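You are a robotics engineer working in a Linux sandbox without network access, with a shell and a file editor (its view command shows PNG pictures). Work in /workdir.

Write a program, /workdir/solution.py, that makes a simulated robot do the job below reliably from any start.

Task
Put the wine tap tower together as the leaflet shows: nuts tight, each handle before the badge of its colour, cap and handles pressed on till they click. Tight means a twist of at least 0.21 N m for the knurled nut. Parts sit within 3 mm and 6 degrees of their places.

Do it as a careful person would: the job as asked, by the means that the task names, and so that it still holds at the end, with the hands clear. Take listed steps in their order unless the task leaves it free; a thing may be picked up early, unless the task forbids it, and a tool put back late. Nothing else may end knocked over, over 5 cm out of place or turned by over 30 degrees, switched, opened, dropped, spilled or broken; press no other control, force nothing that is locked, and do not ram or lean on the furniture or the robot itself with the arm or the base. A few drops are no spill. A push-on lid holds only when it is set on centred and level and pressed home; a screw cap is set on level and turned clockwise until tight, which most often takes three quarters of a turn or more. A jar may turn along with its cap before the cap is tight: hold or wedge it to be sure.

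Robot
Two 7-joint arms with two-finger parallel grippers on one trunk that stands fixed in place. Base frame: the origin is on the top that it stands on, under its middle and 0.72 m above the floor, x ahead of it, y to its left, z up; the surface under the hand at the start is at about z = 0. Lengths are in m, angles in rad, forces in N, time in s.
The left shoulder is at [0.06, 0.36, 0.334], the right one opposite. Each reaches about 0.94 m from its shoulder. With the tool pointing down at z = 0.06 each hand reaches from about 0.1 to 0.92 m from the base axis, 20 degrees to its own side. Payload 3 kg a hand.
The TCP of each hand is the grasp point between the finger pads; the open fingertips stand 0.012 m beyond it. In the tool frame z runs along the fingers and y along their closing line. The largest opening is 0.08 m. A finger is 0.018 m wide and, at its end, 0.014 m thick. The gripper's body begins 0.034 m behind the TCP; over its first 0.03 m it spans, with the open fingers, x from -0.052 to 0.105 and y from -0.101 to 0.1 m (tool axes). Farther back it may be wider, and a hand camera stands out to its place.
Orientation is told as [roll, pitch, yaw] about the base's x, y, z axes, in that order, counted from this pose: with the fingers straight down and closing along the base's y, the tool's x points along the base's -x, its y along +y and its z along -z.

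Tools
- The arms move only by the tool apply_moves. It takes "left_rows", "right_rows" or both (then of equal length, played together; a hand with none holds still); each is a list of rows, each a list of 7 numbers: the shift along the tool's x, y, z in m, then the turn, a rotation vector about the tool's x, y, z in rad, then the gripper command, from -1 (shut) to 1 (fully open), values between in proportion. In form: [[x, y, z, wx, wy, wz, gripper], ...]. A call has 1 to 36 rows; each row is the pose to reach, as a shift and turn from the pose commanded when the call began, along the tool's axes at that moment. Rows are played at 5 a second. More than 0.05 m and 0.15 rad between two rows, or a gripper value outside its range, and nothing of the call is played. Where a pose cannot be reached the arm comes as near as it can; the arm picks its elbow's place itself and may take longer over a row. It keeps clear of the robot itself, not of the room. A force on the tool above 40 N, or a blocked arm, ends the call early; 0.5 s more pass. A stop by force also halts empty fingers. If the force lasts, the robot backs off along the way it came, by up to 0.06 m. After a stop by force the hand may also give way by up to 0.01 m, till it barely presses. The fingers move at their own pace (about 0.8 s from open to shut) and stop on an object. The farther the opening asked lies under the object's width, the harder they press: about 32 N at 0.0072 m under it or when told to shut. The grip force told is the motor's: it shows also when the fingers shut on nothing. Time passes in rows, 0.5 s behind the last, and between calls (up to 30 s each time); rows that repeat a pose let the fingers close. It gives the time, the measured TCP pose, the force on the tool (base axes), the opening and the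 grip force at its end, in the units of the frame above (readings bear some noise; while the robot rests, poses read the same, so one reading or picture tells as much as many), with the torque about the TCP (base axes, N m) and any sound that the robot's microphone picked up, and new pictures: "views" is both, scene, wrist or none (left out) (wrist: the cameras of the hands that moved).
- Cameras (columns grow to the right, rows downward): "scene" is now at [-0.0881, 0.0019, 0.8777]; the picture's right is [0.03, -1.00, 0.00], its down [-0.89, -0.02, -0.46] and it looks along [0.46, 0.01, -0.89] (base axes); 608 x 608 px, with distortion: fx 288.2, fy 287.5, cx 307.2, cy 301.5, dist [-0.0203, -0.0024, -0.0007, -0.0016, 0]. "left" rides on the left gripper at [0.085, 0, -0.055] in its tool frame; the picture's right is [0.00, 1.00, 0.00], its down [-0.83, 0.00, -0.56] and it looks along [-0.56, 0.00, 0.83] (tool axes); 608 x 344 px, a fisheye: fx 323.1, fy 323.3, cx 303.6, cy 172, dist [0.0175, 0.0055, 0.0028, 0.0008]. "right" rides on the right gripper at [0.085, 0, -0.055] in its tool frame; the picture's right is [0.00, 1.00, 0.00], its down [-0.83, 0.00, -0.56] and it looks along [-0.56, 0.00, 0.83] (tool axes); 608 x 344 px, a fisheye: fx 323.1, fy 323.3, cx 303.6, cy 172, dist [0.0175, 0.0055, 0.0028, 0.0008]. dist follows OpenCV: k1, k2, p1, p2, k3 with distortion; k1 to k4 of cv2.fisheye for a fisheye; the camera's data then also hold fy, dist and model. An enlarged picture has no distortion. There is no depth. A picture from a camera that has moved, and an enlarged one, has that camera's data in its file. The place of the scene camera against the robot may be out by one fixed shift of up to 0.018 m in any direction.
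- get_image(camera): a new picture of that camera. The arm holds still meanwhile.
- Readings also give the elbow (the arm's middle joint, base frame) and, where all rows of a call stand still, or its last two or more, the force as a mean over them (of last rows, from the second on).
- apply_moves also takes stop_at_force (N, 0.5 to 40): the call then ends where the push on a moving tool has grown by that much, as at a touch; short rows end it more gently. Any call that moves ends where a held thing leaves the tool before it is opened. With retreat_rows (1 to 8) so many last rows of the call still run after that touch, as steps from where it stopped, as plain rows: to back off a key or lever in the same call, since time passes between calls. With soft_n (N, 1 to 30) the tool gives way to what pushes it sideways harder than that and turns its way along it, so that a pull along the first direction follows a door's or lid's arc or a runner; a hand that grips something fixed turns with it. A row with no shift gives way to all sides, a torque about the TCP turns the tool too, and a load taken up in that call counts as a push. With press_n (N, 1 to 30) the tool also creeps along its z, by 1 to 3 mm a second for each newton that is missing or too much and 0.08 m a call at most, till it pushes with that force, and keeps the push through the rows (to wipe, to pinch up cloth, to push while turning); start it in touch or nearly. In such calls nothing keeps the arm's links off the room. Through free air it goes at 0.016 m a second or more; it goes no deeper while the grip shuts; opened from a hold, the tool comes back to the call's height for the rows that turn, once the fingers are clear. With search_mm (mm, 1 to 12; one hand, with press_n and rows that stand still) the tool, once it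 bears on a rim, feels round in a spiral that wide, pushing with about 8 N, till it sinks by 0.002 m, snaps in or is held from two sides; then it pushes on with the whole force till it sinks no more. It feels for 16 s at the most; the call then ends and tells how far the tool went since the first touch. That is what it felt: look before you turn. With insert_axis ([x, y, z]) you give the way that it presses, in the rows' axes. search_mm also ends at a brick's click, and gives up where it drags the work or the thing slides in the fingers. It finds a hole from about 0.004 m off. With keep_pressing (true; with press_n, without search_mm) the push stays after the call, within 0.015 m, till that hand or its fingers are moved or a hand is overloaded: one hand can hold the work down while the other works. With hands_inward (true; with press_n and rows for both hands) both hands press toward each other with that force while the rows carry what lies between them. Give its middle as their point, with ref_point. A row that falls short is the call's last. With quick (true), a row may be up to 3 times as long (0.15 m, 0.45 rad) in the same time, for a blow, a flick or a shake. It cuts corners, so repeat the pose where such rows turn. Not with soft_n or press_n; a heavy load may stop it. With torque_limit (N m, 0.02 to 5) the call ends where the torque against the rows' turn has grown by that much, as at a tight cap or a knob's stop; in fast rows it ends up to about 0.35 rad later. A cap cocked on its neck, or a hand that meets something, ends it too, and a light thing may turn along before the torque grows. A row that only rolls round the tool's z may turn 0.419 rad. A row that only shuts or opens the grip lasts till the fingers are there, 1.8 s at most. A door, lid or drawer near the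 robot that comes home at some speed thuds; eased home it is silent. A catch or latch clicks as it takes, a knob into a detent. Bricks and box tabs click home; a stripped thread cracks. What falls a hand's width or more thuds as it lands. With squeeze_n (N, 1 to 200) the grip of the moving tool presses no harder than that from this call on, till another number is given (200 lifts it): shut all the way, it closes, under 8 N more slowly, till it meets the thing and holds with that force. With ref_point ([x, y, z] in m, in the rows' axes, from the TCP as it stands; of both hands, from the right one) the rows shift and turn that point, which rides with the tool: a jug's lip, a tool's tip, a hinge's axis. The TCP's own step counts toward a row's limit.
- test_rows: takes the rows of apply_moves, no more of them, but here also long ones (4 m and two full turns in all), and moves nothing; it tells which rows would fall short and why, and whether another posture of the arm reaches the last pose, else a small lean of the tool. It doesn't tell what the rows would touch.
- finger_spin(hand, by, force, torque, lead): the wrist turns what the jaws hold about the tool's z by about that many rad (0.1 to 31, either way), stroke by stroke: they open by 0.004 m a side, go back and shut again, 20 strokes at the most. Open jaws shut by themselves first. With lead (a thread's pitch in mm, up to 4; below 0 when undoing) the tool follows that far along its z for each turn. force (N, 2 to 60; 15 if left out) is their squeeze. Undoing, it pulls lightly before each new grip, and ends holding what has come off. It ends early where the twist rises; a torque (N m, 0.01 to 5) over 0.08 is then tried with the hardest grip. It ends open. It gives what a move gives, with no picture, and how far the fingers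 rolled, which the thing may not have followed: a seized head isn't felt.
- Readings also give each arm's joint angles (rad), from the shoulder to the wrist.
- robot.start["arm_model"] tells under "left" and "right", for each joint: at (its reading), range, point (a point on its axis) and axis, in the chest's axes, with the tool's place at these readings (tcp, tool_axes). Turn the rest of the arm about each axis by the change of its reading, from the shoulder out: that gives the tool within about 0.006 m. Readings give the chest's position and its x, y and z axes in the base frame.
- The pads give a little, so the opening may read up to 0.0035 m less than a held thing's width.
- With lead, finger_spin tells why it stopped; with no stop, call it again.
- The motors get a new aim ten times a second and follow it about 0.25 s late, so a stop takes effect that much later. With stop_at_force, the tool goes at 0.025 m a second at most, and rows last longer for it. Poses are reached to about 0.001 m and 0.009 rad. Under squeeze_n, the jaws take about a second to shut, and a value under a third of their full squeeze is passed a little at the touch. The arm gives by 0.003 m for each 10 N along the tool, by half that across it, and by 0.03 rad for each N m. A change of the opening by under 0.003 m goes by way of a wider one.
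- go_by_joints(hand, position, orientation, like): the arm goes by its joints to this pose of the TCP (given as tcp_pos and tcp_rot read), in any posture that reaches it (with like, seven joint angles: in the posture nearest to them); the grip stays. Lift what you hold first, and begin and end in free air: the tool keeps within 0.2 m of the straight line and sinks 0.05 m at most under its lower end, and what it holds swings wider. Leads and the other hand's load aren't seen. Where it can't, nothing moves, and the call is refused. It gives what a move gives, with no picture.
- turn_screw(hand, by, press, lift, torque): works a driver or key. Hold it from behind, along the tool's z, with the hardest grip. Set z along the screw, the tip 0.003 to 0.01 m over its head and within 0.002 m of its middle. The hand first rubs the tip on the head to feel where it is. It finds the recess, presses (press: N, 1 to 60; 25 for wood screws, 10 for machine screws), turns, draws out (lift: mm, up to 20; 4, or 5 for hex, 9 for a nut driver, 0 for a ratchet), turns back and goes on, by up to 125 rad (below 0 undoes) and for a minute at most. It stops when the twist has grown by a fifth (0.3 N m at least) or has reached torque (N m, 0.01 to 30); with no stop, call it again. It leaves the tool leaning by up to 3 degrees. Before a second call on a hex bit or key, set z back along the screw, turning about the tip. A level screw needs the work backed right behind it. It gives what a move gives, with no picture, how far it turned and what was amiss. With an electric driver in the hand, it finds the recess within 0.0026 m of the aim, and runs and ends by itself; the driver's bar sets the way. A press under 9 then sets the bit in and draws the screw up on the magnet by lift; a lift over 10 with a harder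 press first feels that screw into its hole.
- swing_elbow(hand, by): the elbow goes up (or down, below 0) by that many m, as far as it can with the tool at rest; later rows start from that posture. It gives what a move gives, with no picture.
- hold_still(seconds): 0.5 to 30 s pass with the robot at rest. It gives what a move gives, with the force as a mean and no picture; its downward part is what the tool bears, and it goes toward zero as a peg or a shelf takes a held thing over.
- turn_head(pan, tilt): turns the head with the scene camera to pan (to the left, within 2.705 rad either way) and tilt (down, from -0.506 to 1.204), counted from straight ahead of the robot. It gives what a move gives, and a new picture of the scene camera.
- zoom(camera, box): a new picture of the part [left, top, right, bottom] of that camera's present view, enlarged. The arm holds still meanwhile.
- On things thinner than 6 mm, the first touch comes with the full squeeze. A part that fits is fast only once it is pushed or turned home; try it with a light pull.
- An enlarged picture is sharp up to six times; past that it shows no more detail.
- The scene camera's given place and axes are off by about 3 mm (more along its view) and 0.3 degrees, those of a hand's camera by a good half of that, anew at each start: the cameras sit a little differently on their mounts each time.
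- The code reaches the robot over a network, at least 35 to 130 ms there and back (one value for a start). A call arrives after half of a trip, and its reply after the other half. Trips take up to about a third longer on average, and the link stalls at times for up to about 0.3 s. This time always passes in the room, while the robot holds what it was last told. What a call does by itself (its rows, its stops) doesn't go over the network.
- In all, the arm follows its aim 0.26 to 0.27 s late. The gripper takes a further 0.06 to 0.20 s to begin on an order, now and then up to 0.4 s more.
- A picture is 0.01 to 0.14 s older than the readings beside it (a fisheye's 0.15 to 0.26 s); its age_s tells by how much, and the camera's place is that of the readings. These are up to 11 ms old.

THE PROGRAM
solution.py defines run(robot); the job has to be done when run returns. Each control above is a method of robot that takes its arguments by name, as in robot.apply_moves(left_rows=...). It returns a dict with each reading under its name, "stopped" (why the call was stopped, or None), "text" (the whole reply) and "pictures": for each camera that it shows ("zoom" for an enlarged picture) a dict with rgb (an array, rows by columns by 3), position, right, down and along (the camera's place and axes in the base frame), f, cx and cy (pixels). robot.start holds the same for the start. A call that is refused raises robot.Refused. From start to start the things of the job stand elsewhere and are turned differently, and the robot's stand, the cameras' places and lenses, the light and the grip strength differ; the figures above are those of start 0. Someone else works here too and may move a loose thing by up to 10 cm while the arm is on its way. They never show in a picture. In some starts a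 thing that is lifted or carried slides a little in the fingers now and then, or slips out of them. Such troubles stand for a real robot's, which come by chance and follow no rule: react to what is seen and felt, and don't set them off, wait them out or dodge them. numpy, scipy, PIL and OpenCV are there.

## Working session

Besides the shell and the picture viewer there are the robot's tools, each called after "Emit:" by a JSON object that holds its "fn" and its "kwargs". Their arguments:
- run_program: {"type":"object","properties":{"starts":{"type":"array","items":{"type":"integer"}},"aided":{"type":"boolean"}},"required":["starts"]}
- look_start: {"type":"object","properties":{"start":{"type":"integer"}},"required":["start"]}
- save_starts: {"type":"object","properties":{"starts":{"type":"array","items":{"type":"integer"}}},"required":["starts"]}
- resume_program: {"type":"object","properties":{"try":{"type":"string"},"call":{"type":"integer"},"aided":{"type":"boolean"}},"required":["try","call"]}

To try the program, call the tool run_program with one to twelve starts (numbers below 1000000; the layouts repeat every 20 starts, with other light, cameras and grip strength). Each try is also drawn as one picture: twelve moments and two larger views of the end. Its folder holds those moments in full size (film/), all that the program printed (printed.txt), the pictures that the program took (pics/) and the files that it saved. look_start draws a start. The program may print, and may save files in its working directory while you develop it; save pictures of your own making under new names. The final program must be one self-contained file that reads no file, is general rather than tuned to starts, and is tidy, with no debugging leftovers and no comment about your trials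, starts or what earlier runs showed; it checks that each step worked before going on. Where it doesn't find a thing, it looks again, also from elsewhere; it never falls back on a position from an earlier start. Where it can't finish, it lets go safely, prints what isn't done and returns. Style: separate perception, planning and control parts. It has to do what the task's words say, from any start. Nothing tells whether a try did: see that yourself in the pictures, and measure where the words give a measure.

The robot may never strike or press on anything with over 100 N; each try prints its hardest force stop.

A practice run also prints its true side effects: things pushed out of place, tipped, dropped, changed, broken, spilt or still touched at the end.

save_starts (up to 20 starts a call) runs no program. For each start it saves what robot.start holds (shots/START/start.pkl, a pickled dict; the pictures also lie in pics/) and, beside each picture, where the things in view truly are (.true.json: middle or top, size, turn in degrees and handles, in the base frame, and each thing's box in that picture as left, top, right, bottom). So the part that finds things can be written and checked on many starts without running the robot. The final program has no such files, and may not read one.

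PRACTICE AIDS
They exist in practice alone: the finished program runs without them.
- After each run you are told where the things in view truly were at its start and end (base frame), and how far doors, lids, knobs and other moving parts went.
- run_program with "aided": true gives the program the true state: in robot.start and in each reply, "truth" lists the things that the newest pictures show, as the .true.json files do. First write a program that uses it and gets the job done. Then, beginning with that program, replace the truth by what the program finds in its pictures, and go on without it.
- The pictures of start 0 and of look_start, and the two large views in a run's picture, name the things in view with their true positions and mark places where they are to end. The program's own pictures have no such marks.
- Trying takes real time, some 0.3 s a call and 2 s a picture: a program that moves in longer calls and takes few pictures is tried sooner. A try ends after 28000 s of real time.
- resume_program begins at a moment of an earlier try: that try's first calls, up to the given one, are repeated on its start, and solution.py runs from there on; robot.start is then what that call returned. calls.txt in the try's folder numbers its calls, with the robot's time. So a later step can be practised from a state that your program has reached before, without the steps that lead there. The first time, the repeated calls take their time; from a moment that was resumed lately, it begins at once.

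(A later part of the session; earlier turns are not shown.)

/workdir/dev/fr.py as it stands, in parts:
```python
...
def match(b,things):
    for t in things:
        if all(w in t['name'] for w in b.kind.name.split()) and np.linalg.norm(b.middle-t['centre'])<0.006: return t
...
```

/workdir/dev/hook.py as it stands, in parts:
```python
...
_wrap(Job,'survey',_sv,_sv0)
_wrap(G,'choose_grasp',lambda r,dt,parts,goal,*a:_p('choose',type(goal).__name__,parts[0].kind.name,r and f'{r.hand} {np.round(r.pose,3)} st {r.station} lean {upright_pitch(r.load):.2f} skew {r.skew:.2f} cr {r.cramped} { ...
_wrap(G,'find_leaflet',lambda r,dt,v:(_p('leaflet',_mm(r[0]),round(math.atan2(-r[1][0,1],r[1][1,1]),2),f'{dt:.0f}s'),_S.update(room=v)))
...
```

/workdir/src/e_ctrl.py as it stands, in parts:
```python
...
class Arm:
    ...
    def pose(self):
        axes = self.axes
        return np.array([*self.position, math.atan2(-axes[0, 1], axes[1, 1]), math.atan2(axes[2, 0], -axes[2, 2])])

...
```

```bash
cd /workdir; for i in 0 1 2 3 4 5; do echo == $i; grep -h -E "RESULT|END|Error" runs/034_start$i/printed.txt | cut -c1-130; done
```

```text
== 0
[ 148  258.6] RESULT ok cap None forced 143
[ 197  340.4] RESULT FAIL lever 2 forced TypeError("<lambda>() got an unexpected keyword argument 'thorough'")
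  getattr(job,'fit_'+name)(*[int(n)] if n is not None else []); _p('RESULT ok',name,n,'forced' if forced else '',round(job.link.re
TypeError: <lambda>() got an unexpected keyword argument 'thorough'
[ 222  415.3] RESULT ok lever 3  43
[ 326  585.1] RESULT ok handle 3 forced 170
[ 383  666.7] RESULT ok lever 0 forced 82
[ 443  764.7] RESULT ok washer 0 forced 98
[ 466  806.0] RESULT ok nut 0 forced 41
[ 466  806.0] END cpu 251
== 1
[ 101  192.5] RESULT ok cap None  81
[ 136  250.2] RESULT ok lever 2  58
[ 174  308.4] RESULT FAIL washer 2 forced TypeError("<lambda>() got an unexpected keyword argument 'thorough'")
    getattr(job,'fit_'+name)(*[int(n)] if n is not None else []); _p('RESULT ok',name,n,'forced' if forced else '',round(job.link.
TypeError: <lambda>() got an unexpected keyword argument 'thorough'
[ 333  648.0] RESULT ok nut 2 forced 316
[ 370  700.2] RESULT FAIL lever 1 forced TypeError("<lambda>() got an unexpected keyword argument 'thorough'")
  getattr(job,'fit_'+name)(*[int(n)] if n is not None else []); _p('RESULT ok',name,n,'forced' if forced else '',round(job.link.re
TypeError: <lambda>() got an unexpected keyword argument 'thorough'
[ 402  790.3] RESULT ok lever 0  59
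[ 651 1384.8] RESULT FAIL washer 0 forced Hopeless('the washer could not be put on')
[ 706 1483.1] RESULT FAIL handle 0 forced TypeError("<lambda>() got an unexpected keyword argument 'thorough'")
(job,'fit_'+name)(*[int(n)] if n is not None else []); _p('RESULT ok',name,n,'forced' if forced else '',round(job.link.readings['c
TypeError: <lambda>() got an unexpected keyword argument 'thorough'
[ 707 1515.4] END cpu 1355
== 2
[ 112  201.4] RESULT ok cap None  88
[ 171  306.6] RESULT ok lever 0 forced 105
[ 233  414.9] RESULT ok washer 0 forced 108
[ 311  558.9] RESULT ok nut 0 forced 144
[ 418  788.2] RESULT ok lever 1 forced 229
[ 457  839.5] RESULT FAIL handle 1 forced TypeError("<lambda>() got an unexpected keyword argument 'thorough'")
(job,'fit_'+name)(*[int(n)] if n is not None else []); _p('RESULT ok',name,n,'forced' if forced else '',round(job.link.readings['c
TypeError: <lambda>() got an unexpected keyword argument 'thorough'
[ 508  945.5] RESULT FAIL lever 3 forced TypeError("<lambda>() got an unexpected keyword argument 'thorough'")
  getattr(job,'fit_'+name)(*[int(n)] if n is not None else []); _p('RESULT ok',name,n,'forced' if forced else '',round(job.link.re
TypeError: <lambda>() got an unexpected keyword argument 'thorough'
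[ 509  977.7] END cpu 317
== 3
[ 118  196.2] RESULT FAIL cap None forced TypeError("<lambda>() got an unexpected keyword argument 'thorough'")
    getattr(job,'fit_'+name)(*[int(n)] if n is not None else []); _p('RESULT ok',name,n,'forced' if forced else '',round(job.link.
TypeError: <lambda>() got an unexpected keyword argument 'thorough'
[ 153  286.5] RESULT ok lever 0  57
[ 228  414.6] RESULT ok washer 0 forced 128
[ 299  549.1] RESULT ok nut 0 forced 134
[ 404  799.8] RESULT ok lever 2 forced 251
[ 438  849.3] RESULT FAIL handle 2 forced TypeError("<lambda>() got an unexpected keyword argument 'thorough'")
(job,'fit_'+name)(*[int(n)] if n is not None else []); _p('RESULT ok',name,n,'forced' if forced else '',round(job.link.readings['c
TypeError: <lambda>() got an unexpected keyword argument 'thorough'
[ 469  934.3] RESULT ok lever 3  52
[ 529 1035.0] RESULT ok washer 3 forced 101
[ 659 1320.1] RESULT ok nut 3 forced 285
[ 659 1320.1] END cpu 780
== 4
[ 107  172.4] RESULT ok cap None  63
[ 139  230.8] RESULT ok lever 2  58
[ 179  292.1] RESULT FAIL washer 2 forced TypeError("<lambda>() got an unexpected keyword argument 'thorough'")
    getattr(job,'fit_'+name)(*[int(n)] if n is not None else []); _p('RESULT ok',name,n,'forced' if forced else '',round(job.link.
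TypeError: <lambda>() got an unexpected keyword argument 'thorough'
[ 264  488.2] RESULT FAIL nut 2 forced TypeError("<lambda>() got an unexpected keyword argument 'thorough'")
    getattr(job,'fit_'+name)(*[int(n)] if n is not None else []); _p('RESULT ok',name,n,'forced' if forced else '',round(job.link.
TypeError: <lambda>() got an unexpected keyword argument 'thorough'
[ 311  586.9] RESULT FAIL lever 0 forced TypeError("<lambda>() got an unexpected keyword argument 'thorough'")
  getattr(job,'fit_'+name)(*[int(n)] if n is not None else []); _p('RESULT ok',name,n,'forced' if forced else '',round(job.link.re
TypeError: <lambda>() got an unexpected keyword argument 'thorough'
[ 339  668.5] RESULT ok lever 1  51
[ 403  776.9] RESULT ok washer 1 forced 108
[ 449  839.7] RESULT FAIL handle 1 forced TypeError("<lambda>() got an unexpected keyword argument 'thorough'")
(job,'fit_'+name)(*[int(n)] if n is not None else []); _p('RESULT ok',name,n,'forced' if forced else '',round(job.link.readings['c
TypeError: <lambda>() got an unexpected keyword argument 'thorough'
[ 450  872.0] END cpu 348
== 5
[ 120  198.1] RESULT FAIL cap None forced TypeError("<lambda>() got an unexpected keyword argument 'thorough'")
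    getattr(job,'fit_'+name)(*[int(n)] if n is not None else []); _p('RESULT ok',name,n,'forced' if forced else '',round(job.link.
TypeError: <lambda>() got an unexpected keyword argument 'thorough'
[ 153  284.9] RESULT ok lever 0  54
[ 215  390.9] RESULT ok washer 0 forced 106
[ 354  660.4] RESULT ok nut 0 forced 270
[ 644 1213.2] RESULT FAIL lever 2 forced Hopeless('the lever could not be put on')
[ 717 1353.6] RESULT ok lever 3 forced 136
[ 785 1457.9] RESULT ok washer 3 forced 104
[ 918 1728.0] RESULT ok handle 3 forced 270
[ 918 1728.0] END cpu 655
```

```bash
cd /workdir; sed -i "s/lambda r,dt,parts,goal,\*a:_p('choose'/lambda r,dt,parts,goal,*a,**k:_p('choose',*k/" dev/hook.py; cat > dev/lg.sh <<'E'
#!/bin/bash
# lg.sh run from to
awk -v a=$2 -v b=$3 '{ if (match($0,/^\[ *[0-9]+/)) n=substr($0,2,RLENGTH-1)+0; if (n>=a && n<=b && $0 !~ /^ *$/) print }' /workdir/runs/$1/printed.txt | grep -v -E "^\[.{11}\] +(missing \[\]|then)|fallen \[.*\[\]$" | sed -E 's/^\[ *([0-9]+) +[0-9.]+\] +/\1 /; s/ttilt/tt/g; s/; the commanded pose.*//; s/, / /g' | cut -c1-${4:-150}
E
chmod +x dev/lg.sh; dev/lg.sh 034_start1 403 651
```

```text
405 choose Seat washer left [0.285 0.448 0.025 0.2   0.5  ] st 0.004 lean 0.50 skew 0.00 cr 0.0 above cost 1.48 5.1s
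411 again washer [283.2 447.2 12.5] tilt 0.0 sc 0.98 | err [-0.8 0.2 0.5] tt 0 moved [-0.5 -0.8 -0.9]
423 FORCED washer [0.28 0.45 0.21]
424 > heard: thud
  the washer slipped out of the fingers
430 survey [([306.3 351.4] 0.08) ([285.7 447.2] 0.07)]
443 fallen ['washer'] 3s ['washer [308.1 349.3 16.7] tilt 38.4 sc 0.87 | err [0.1 1.3 -0.3] tt 139']
443 missing ['washer'] 12s
443 choose Seat washer left [ 0.301  0.338  0.023 -0.4    0.3  ] st 0.004 lean 0.30 skew 0.00 cr 0.0 above cost 1.71 4.6s
450 again washer [300.7 337.0 12.2] tilt 0.0 sc 0.59 | err [-0.3 -0.0 0.2] tt 0 moved [-0.0 -1.1 0.8]
455 feel True tcp [300.9 336.5 32.5] foot None F [-0.9 0.1 -0.2] w 0.0279
  the fingers met something on their way round the washer
461 survey [([300.7 337.0] 0.08)]
468 fallen ['washer'] 7s ['washer [306.6 346.5 18.3] tilt 35.2 sc 0.91 | err [-0.4 0.5 1.3] tt 144']
468 + washer [306.6 346.5 18.3] tilt 35.2 sc 0.91 | err [-0.4 0.5 1.3] tt 144
468 missing ['washer'] 10s
468 survey [([300.7 337.0] 0.17)]
474 fallen ['washer' 'lever'] 93s ['washer [305.8 298.0 12.7] tilt 0.0 sc 1.07 | err [-0.2 1.0 0.7] tt 0' 'washer [165.6 348.9 4.1] tilt 0.0 sc 1.03 |
474 missing ['washer'] 101s
474 choose Seat washer None 0.3s
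474 choose Siding washer right [ 0.306  0.346  0.022  0.138 -0.05 ] st 0.004 lean -0.44 skew 0.44 cr 0.0 above cost 3.57 3.1s
  the washer is moved to a free place first
481 again washer [306.5 346.1 17.0] tilt 36.4 sc 0.84 | err [-0.5 0.1 0.0] tt 144 moved [0.2 -0.4 -0.0]
482 feel True tcp [307.0 346.1 28.7] foot None F [-0.5 -0.1 0.9] w 0.0289
  the fingers met something on their way round the washer
487 survey [([306.5 346.1] 0.08)]
493 fallen ['washer'] 5s ['washer [306.4 347.0 17.1] tilt 34.4 sc 0.91 | err [-0.6 1.0 0.1] tt 144']
493 + washer [306.4 347.0 17.1] tilt 34.4 sc 0.91 | err [-0.6 1.0 0.1] tt 144
493 missing ['washer'] 9s
493 survey [([306.5 346.1] 0.17)]
499 fallen ['washer' 'lever'] 92s ['washer [305.9 298.2 13.6] tilt 0.0 sc 1.07 | err [-0.1 1.2 1.6] tt 0' 'lever [343.1 292.6 37.8] tilt 0.0 sc 0.95 |
499 missing ['washer'] 101s
499 choose Seat washer None 0.3s
499 choose Siding washer right [ 0.306  0.347  0.025  0.149 -0.35 ] st 0.004 lean -0.68 skew 0.49 cr 0.0 above cost 3.90 2.6s
  the washer is moved to a free place first
507 again washer [306.5 346.6 17.0] tilt 36.1 sc 0.79 | err [-0.5 0.6 -0.0] tt 144 moved [0.1 -0.3 -1.5]
510 feel True tcp [306.5 346.4 30.6] foot None F [0.5 -0.1 1.4] w 0.0289
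  the fingers met something on their way round the washer
516 survey [([306.5 346.6] 0.08)]
522 fallen ['washer'] 6s ['washer [306.9 347.8 16.1] tilt 33.7 sc 0.92 | err [-0.1 0.8 -0.9] tt 146']
522 + washer [306.9 347.8 16.1] tilt 33.7 sc 0.92 | err [-0.1 0.8 -0.9] tt 146
522 missing ['washer'] 9s
522 survey [([306.5 346.6] 0.17)]
528 fallen ['washer' 'lever'] 97s ['washer [305.8 298.0 12.8] tilt 0.0 sc 1.07 | err [-0.2 1.0 0.8] tt 0' 'washer [166.0 348.8 4.9] tilt 0.0 sc 1.02 |
528 + washer [166.0 348.8 4.9] tilt 0.0 sc 1.02 | err [0.0 0.8 0.9] tt 0
528 missing ['washer'] 106s
528 choose Seat washer None 0.3s
528 choose Siding washer right [ 0.307  0.348  0.023 -0.332  0.05 ] st 0.004 lean -0.03 skew 0.53 cr 0.0 above cost 3.96 3.1s
  the washer is moved to a free place first
535 again washer [306.4 347.2 17.0] tilt 34.1 sc 0.82 | err [-0.6 0.2 -0.0] tt 146 moved [-0.2 -0.3 -0.7]
536 feel True tcp [305.7 347.9 28.7] foot None F [-0.4 -0.1 1.2] w 0.0289
  the fingers met something on their way round the washer
541 survey [([306.4 347.2] 0.08)]
547 fallen ['washer'] 6s ['washer [306.8 348.2 17.1] tilt 31.7 sc 0.90 | err [-0.2 1.2 0.1] tt 146']
547 + washer [306.8 348.2 17.1] tilt 31.7 sc 0.90 | err [-0.2 1.2 0.1] tt 146
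547 missing ['washer'] 10s
547 survey [([306.4 347.2] 0.17)]
553 fallen ['washer' 'lever'] 92s ['washer [305.8 298.0 12.4] tilt 0.0 sc 1.07 | err [-0.2 1.0 0.4] tt 0' 'washer [165.7 348.9 4.1] tilt 0.0 sc 1.02 |
553 missing ['washer'] 101s
553 choose Seat washer None 0.3s
553 choose Siding washer right [ 0.306  0.348  0.023 -2.889  0.25 ] st 0.004 lean 0.66 skew 0.37 cr 0.0 above cost 3.74 3.9s
  the washer is moved to a free place first
561 again washer [306.9 347.8 16.7] tilt 33.5 sc 0.86 | err [-0.1 0.8 -0.3] tt 146 moved [0.0 -0.2 -0.2]
567 feel True tcp [305.8 348.2 30.3] foot None F [-1.1 0.2 1.0] w 0.0289
  the fingers met something on their way round the washer
573 survey [([306.9 347.8] 0.08)]
579 fallen ['washer'] 6s ['washer [306.6 347.9 16.2] tilt 32.9 sc 0.81 | err [-0.4 0.9 -0.8] tt 146']
579 + washer [306.6 347.9 16.0] tilt 33.1 sc 0.81 | err [-0.4 0.9 -1.0] tt 146
579 missing ['washer'] 11s
579 survey [([306.9 347.8] 0.17)]
585 fallen ['washer' 'lever'] 95s ['washer [305.6 298.0 12.3] tilt 0.0 sc 1.06 | err [-0.4 1.0 0.3] tt 0' 'washer [306.4 348.0 16.8] tilt 31.4 sc 0.97
585 missing ['washer'] 106s
585 choose Seat washer None 0.3s
585 choose Siding washer right [ 0.306  0.348  0.022 -3.068 -0.05 ] st 0.004 lean 0.31 skew 0.41 cr 0.0 above cost 3.93 4.3s
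  the washer is moved to a free place first
592 again washer [306.4 347.7 16.5] tilt 33.8 sc 0.81 | err [-0.6 0.7 -0.5] tt 146 moved [-0.0 -0.3 -0.4]
595 feel True tcp [306.7 348.2 28.2] foot None F [0.2 -0.2 0.7] w 0.0289
  the fingers met something on their way round the washer
600 survey [([306.4 347.7] 0.08)]
606 fallen ['washer'] 5s ['washer [306.8 348.2 17.2] tilt 31.4 sc 0.93 | err [-0.2 1.2 0.2] tt 146']
606 + washer [306.8 348.2 17.2] tilt 31.4 sc 0.93 | err [-0.2 1.2 0.2] tt 146
606 missing ['washer'] 9s
606 survey [([306.4 347.7] 0.17)]
612 fallen ['washer' 'lever'] 92s ['washer [305.8 298.1 12.5] tilt 0.0 sc 1.07 | err [-0.2 1.1 0.5] tt 0' 'washer [165.9 348.9 4.3] tilt 0.0 sc 1.02 |
612 + washer [165.9 348.9 4.3] tilt 0.0 sc 1.02 | err [-0.1 0.9 0.3] tt 0
612 missing ['washer'] 101s
612 choose Seat washer None 0.3s
612 choose Siding washer right [0.307 0.348 0.023 2.888 0.15 ] st 0.004 lean 0.31 skew 0.51 cr 0.0 above cost 4.30 5.9s
  the washer is moved to a free place first
619 again washer [306.8 347.6 16.8] tilt 33.7 sc 0.82 | err [-0.2 0.6 -0.2] tt 146 moved [-0.1 -0.5 -0.6]
620 feel True tcp [306.8 347.8 29.3] foot None F [-0.1 0.0 0.4] w 0.0289
  the fingers met something on their way round the washer
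625 survey [([306.8 347.6] 0.08)]
631 fallen ['washer'] 5s ['washer [306.8 348.9 16.4] tilt 31.5 sc 0.89 | err [-0.2 0.9 -0.6] tt 146']
631 + washer [306.8 348.9 16.4] tilt 31.5 sc 0.89 | err [-0.2 0.9 -0.6] tt 146
631 missing ['washer'] 9s
631 survey [([306.8 347.6] 0.17)]
637 fallen ['washer' 'lever'] 92s ['washer [305.8 298.1 12.8] tilt 0.0 sc 1.07 | err [-0.2 1.1 0.8] tt 0' 'washer [165.8 349.0 4.4] tilt 0.0 sc 1.02 |
637 missing ['washer'] 101s
637 choose Seat washer None 0.3s
637 choose Siding washer right [ 0.307  0.349  0.023  2.736 -0.15 ] st 0.004 lean -0.06 skew 0.54 cr 0.0 above cost 4.86 3.0s
  the washer is moved to a free place first
644 again washer [306.9 348.2 16.7] tilt 33.9 sc 0.81 | err [-0.1 0.2 -0.3] tt 146 moved [0.0 -0.6 -0.9]
650 feel True tcp [307.2 347.6 29.3] foot None F [0.1 -0.4 -0.1] w 0.0289
  the fingers met something on their way round the washer
651 RESULT FAIL washer 0 forced Hopeless('the washer could not be put on')
```

```bash
cd /workdir; dev/lg.sh 034_start5 355 644; grep -n -B4 -A3 "force on" runs/034_start[12]/printed.txt | cut -c1-190
```

```text
357 choose Seat lever left [0.345 0.396 0.057 0.    0.3  ] st 0.048 lean 0.30 skew 0.00 cr 0.0 above cost 1.20 8.5s
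363 again lever [343.6 395.1 38.0] tilt 0.0 sc 0.91 | err [-0.4 -0.9 -0.0] tt 0 moved [-0.6 -1.0 1.3]
370 FORCED lever [0.34 0.4  0.09]
  the lever slipped out of the fingers
378 survey [([310.3 382.4] 0.11) ([365.8 412.8] 0.07)]
391 fallen ['lever'] 11s ['lever [344.6 448.0 39.1] tilt 0.0 sc 0.89 | err [0.6 0.0 1.1] tt 0' 'lever [279.1 386.9 16.2] tilt 89.4 sc 0.80 | err [0.1 
391 fallen ['lever'] 6s ['lever [344.8 448.7 37.2] tilt 0.0 sc 0.94 | err [0.8 0.7 -0.8] tt 0']
391 + lever [279.1 386.9 16.2] tilt 89.4 sc 0.80 | err [0.1 0.9 1.2] tt 90
391 choose Seat lever None 0.5s
391 choose Siding lever right [ 0.285  0.369  0.022 -1.381  0.05 ] st 0.011 lean 1.61 skew 0.13 cr 0.0 above cost 2.97 5.5s
  the lever is moved to a free place first
398 again lever [278.7 385.8 16.1] tilt 90.4 sc 0.83 | err [-0.3 -0.2 1.1] tt 90 moved [-0.4 -1.0 -0.1]
414 feel True tcp [158.6 164.6 13.4] foot [169.1 166.7 7.9] F [1.4 0.6 0.6] w 0.0138
421 survey [([136.8 160.9] 0.09) ([277.1 381.9] 0.09)]
436 fallen ['lever'] 7s ['lever [139.5 160.1 6.3] tilt 90.6 sc 0.74 | err [0.5 0.1 -0.7] tt 90']
436 + lever [139.5 160.1 6.3] tilt 90.6 sc 0.74 | err [0.5 0.1 -0.7] tt 90
436 choose Seat lever None 0.4s
436 choose Siding lever right [0.158 0.164 0.014 0.194 0.25 ] st 0.011 lean 1.83 skew 0.00 cr 0.0 above cost 2.54 3.9s
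  the lever is moved to a free place first
443 again lever [139.0 159.3 8.3] tilt 88.3 sc 0.81 | err [-0.0 -0.7 1.3] tt 90 moved [-0.5 -0.9 2.0]
454 feel True tcp [159.1 163.5 15.2] foot [169.3 165.5 8.1] F [0.1 -0.4 0.8] w 0.0139
460 survey [([140.3 159.8] 0.08)]
469 fallen ['lever'] 7s ['lever [141.3 160.5 6.7] tilt 91.0 sc 0.76 | err [0.3 0.5 -0.3] tt 90']
469 + lever [141.3 160.5 6.7] tilt 91.0 sc 0.76 | err [0.3 0.5 -0.3] tt 90
469 choose Seat lever None 0.3s
469 choose Siding lever right [0.16  0.164 0.014 0.191 0.25 ] st 0.011 lean 1.84 skew 0.00 cr 0.0 above cost 2.38 4.1s
  the lever is moved to a free place first
476 again lever [140.7 159.7 8.3] tilt 90.1 sc 0.81 | err [-0.3 -0.3 1.3] tt 90 moved [-0.6 -0.8 1.6]
485 feel True tcp [158.4 163.7 15.1] foot [168.8 165.7 8.6] F [-0.6 -0.4 -0.1] w 0.0137
491 survey [([139.9 160.1] 0.08)]
500 fallen ['lever'] 6s ['lever [140.5 160.8 7.6] tilt 90.5 sc 0.71 | err [0.5 0.8 0.6] tt 90']
500 + lever [140.5 160.8 7.6] tilt 90.5 sc 0.71 | err [0.5 0.8 0.6] tt 90
500 choose Seat lever None 0.3s
500 choose Siding lever right [0.159 0.164 0.015 0.185 0.25 ] st 0.011 lean 1.83 skew 0.00 cr 0.0 above cost 2.37 3.8s
  the lever is moved to a free place first
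507 again lever [139.8 160.1 8.0] tilt 90.2 sc 0.81 | err [-0.2 0.1 1.0] tt 90 moved [-0.6 -0.7 0.4]
518 feel True tcp [159.0 163.5 15.3] foot [169.0 165.4 8.2] F [0.6 -0.3 1.4] w 0.0136
524 survey [([140.0 159.9] 0.08)]
533 fallen ['lever'] 6s ['lever [140.3 160.7 8.3] tilt 89.6 sc 0.81 | err [0.3 0.7 1.3] tt 90']
533 + lever [140.3 160.7 8.3] tilt 89.6 sc 0.81 | err [0.3 0.7 1.3] tt 90
533 choose Seat lever None 0.3s
533 choose Siding lever right [0.159 0.164 0.015 0.173 0.25 ] st 0.011 lean 1.81 skew 0.00 cr 0.0 above cost 1.92 3.6s
  the lever is moved to a free place first
540 again lever [139.6 160.0 8.4] tilt 90.3 sc 0.81 | err [-0.4 -0.0 1.4] tt 90 moved [-0.8 -0.7 0.1]
548 feel True tcp [158.1 163.7 16.2] foot [168.9 165.6 8.8] F [-0.3 -0.2 1.0] w 0.0138
554 survey [([139.8 160.5] 0.08)]
563 fallen ['lever'] 6s ['lever [140.5 161.1 7.7] tilt 89.7 sc 0.76 | err [0.5 1.1 0.7] tt 90']
563 + lever [140.5 161.1 7.7] tilt 89.7 sc 0.76 | err [0.5 1.1 0.7] tt 90
563 choose Seat lever None 0.4s
563 choose Siding lever right [0.159 0.164 0.015 0.162 0.25 ] st 0.011 lean 1.82 skew 0.00 cr 0.0 above cost 2.15 3.9s
  the lever is moved to a free place first
570 again lever [139.5 159.9 8.1] tilt 90.1 sc 0.81 | err [-0.5 -0.1 1.1] tt 90 moved [-1.0 -1.3 0.4]
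582 feel True tcp [158.6 162.8 15.4] foot [169.3 164.6 8.0] F [-0.6 -0.4 0.9] w 0.0137
588 survey [([140.2 159.8] 0.08)]
597 fallen ['lever'] 6s ['lever [141.0 160.4 7.1] tilt 90.0 sc 0.72 | err [0.0 0.4 0.1] tt 90']
597 + lever [141.0 160.4 7.1] tilt 90.0 sc 0.72 | err [0.0 0.4 0.1] tt 90
597 choose Seat lever None 0.3s
597 choose Siding lever right [0.16  0.163 0.014 0.154 0.25 ] st 0.011 lean 1.82 skew 0.00 cr 0.0 above cost 2.43 4.0s
  the lever is moved to a free place first
604 again lever [140.4 159.7 8.1] tilt 90.2 sc 0.82 | err [-0.6 -0.3 1.1] tt 90 moved [-0.7 -0.8 1.1]
615 feel True tcp [159.1 162.8 15.8] foot [169.3 164.4 8.9] F [-0.9 0.1 0.8] w 0.0137
621 survey [([140.2 159.9] 0.08)]
630 fallen ['lever'] 6s ['lever [140.9 160.6 6.7] tilt 89.2 sc 0.75 | err [0.9 0.6 -0.3] tt 90']
630 + lever [140.9 160.6 6.7] tilt 89.2 sc 0.75 | err [0.9 0.6 -0.3] tt 90
630 choose Seat lever None 0.3s
630 choose Siding lever right [0.16  0.163 0.014 0.146 0.25 ] st 0.011 lean 1.81 skew 0.00 cr 0.0 above cost 2.55 3.4s
  the lever is moved to a free place first
636 again lever [139.9 159.6 8.0] tilt 90.1 sc 0.81 | err [-0.1 -0.4 1.0] tt 90 moved [-0.9 -1.0 1.3]
  the lever slipped out of the fingers
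644 RESULT FAIL lever 2 forced Hopeless('the lever could not be put on')
runs/034_start1/printed.txt-251-[ 644 1376.1]   again washer [306.9, 348.2, 16.7] tilt 33.9 sc 0.81 | err [-0.1, 0.2, -0.3] ttilt 146 moved [0.0, -0.6, -0.9]
runs/034_start1/printed.txt-252-[ 650 1383.6]   feel True tcp [307.2, 347.6, 29.3] foot None F [0.1, -0.4, -0.1] w 0.0289
runs/034_start1/printed.txt-253-  the fingers met something on their way round the washer
runs/034_start1/printed.txt-254-[ 651 1384.8] RESULT FAIL washer 0 forced Hopeless('the washer could not be put on')
runs/034_start1/printed.txt:255:[ 653 1387.3]    > stopped (right hand): the force on the tool passed its limit at 40 N (the readings are from after the stop); the commanded pose is now the 
runs/034_start1/printed.txt:256:[ 653 1387.3]    gbj right stopped (right hand): the force on the tool passed its limit at 40 N (the readings are from after the stop); the commanded pose is 
runs/034_start1/printed.txt-257-[ 654 1388.3]    barred right [ 0.48  -0.36   0.794  0.    -0.7  ] [ 0.   -0.52  0.    1.63  0.    1.34  0.  ] from [ 0.308  0.348  0.171  2.735 -0.143] [ 1.3
runs/034_start1/printed.txt-258-[ 657 1391.5] choose Seat green handle right [ 0.324 -0.295  0.074  0.8    0.3  ] st 0.065 lean 0.30 skew 0.00 cr 0.0 above cost 1.38 3.9s
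runs/034_start1/printed.txt-259-[ 663 1401.8]   again green handle [323.1, -296.0, 48.4] tilt 0.0 sc 0.89 | err [-0.9, -0.0, 0.4] ttilt 0 moved [-0.3, -0.4, 0.9]
--
runs/034_start2/printed.txt-83-[ 280  485.9]     + nut [97.5, -147.8, 13.9] tilt 90.8 sc 0.64
runs/034_start2/printed.txt-84-[ 280  485.9]     missing [] 19s
runs/034_start2/printed.txt-85-[ 280  485.9] choose Seat nut right [ 0.109 -0.151  0.015 -0.256  0.85 ] st 0.021 lean -0.73 skew 0.00 cr 0.0 above cost 3.53 3.1s
runs/034_start2/printed.txt-86-[ 287  514.8]   again nut [97.0, -146.9, 12.9] tilt 90.3 sc 0.69 moved [-0.5, 1.0, -0.9]
runs/034_start2/printed.txt:87:[ 290  521.8]    > stopped in row 11 (right hand): the force on the tool passed its limit at 40 N (the readings are from after the stop); the commanded pose is
runs/034_start2/printed.txt-88-[ 290  521.8]   feel True tcp [108.5, -150.0, 15.1] foot None F [0.6, -0.1, 0.2] w 0.0403
runs/034_start2/printed.txt-89-[ 297  534.2]   inhand nut [334.0, 181.0, 279.9] tilt 0.2 sc 0.67 d [0.0, 0.3, -0.3]
runs/034_start2/printed.txt-90-[ 303  540.6]   feel False tcp [331.3, 179.8, 269.3] foot [333.4, 180.1, 246.1] F [0.5, -0.2, -1.2] w 0.0315
```

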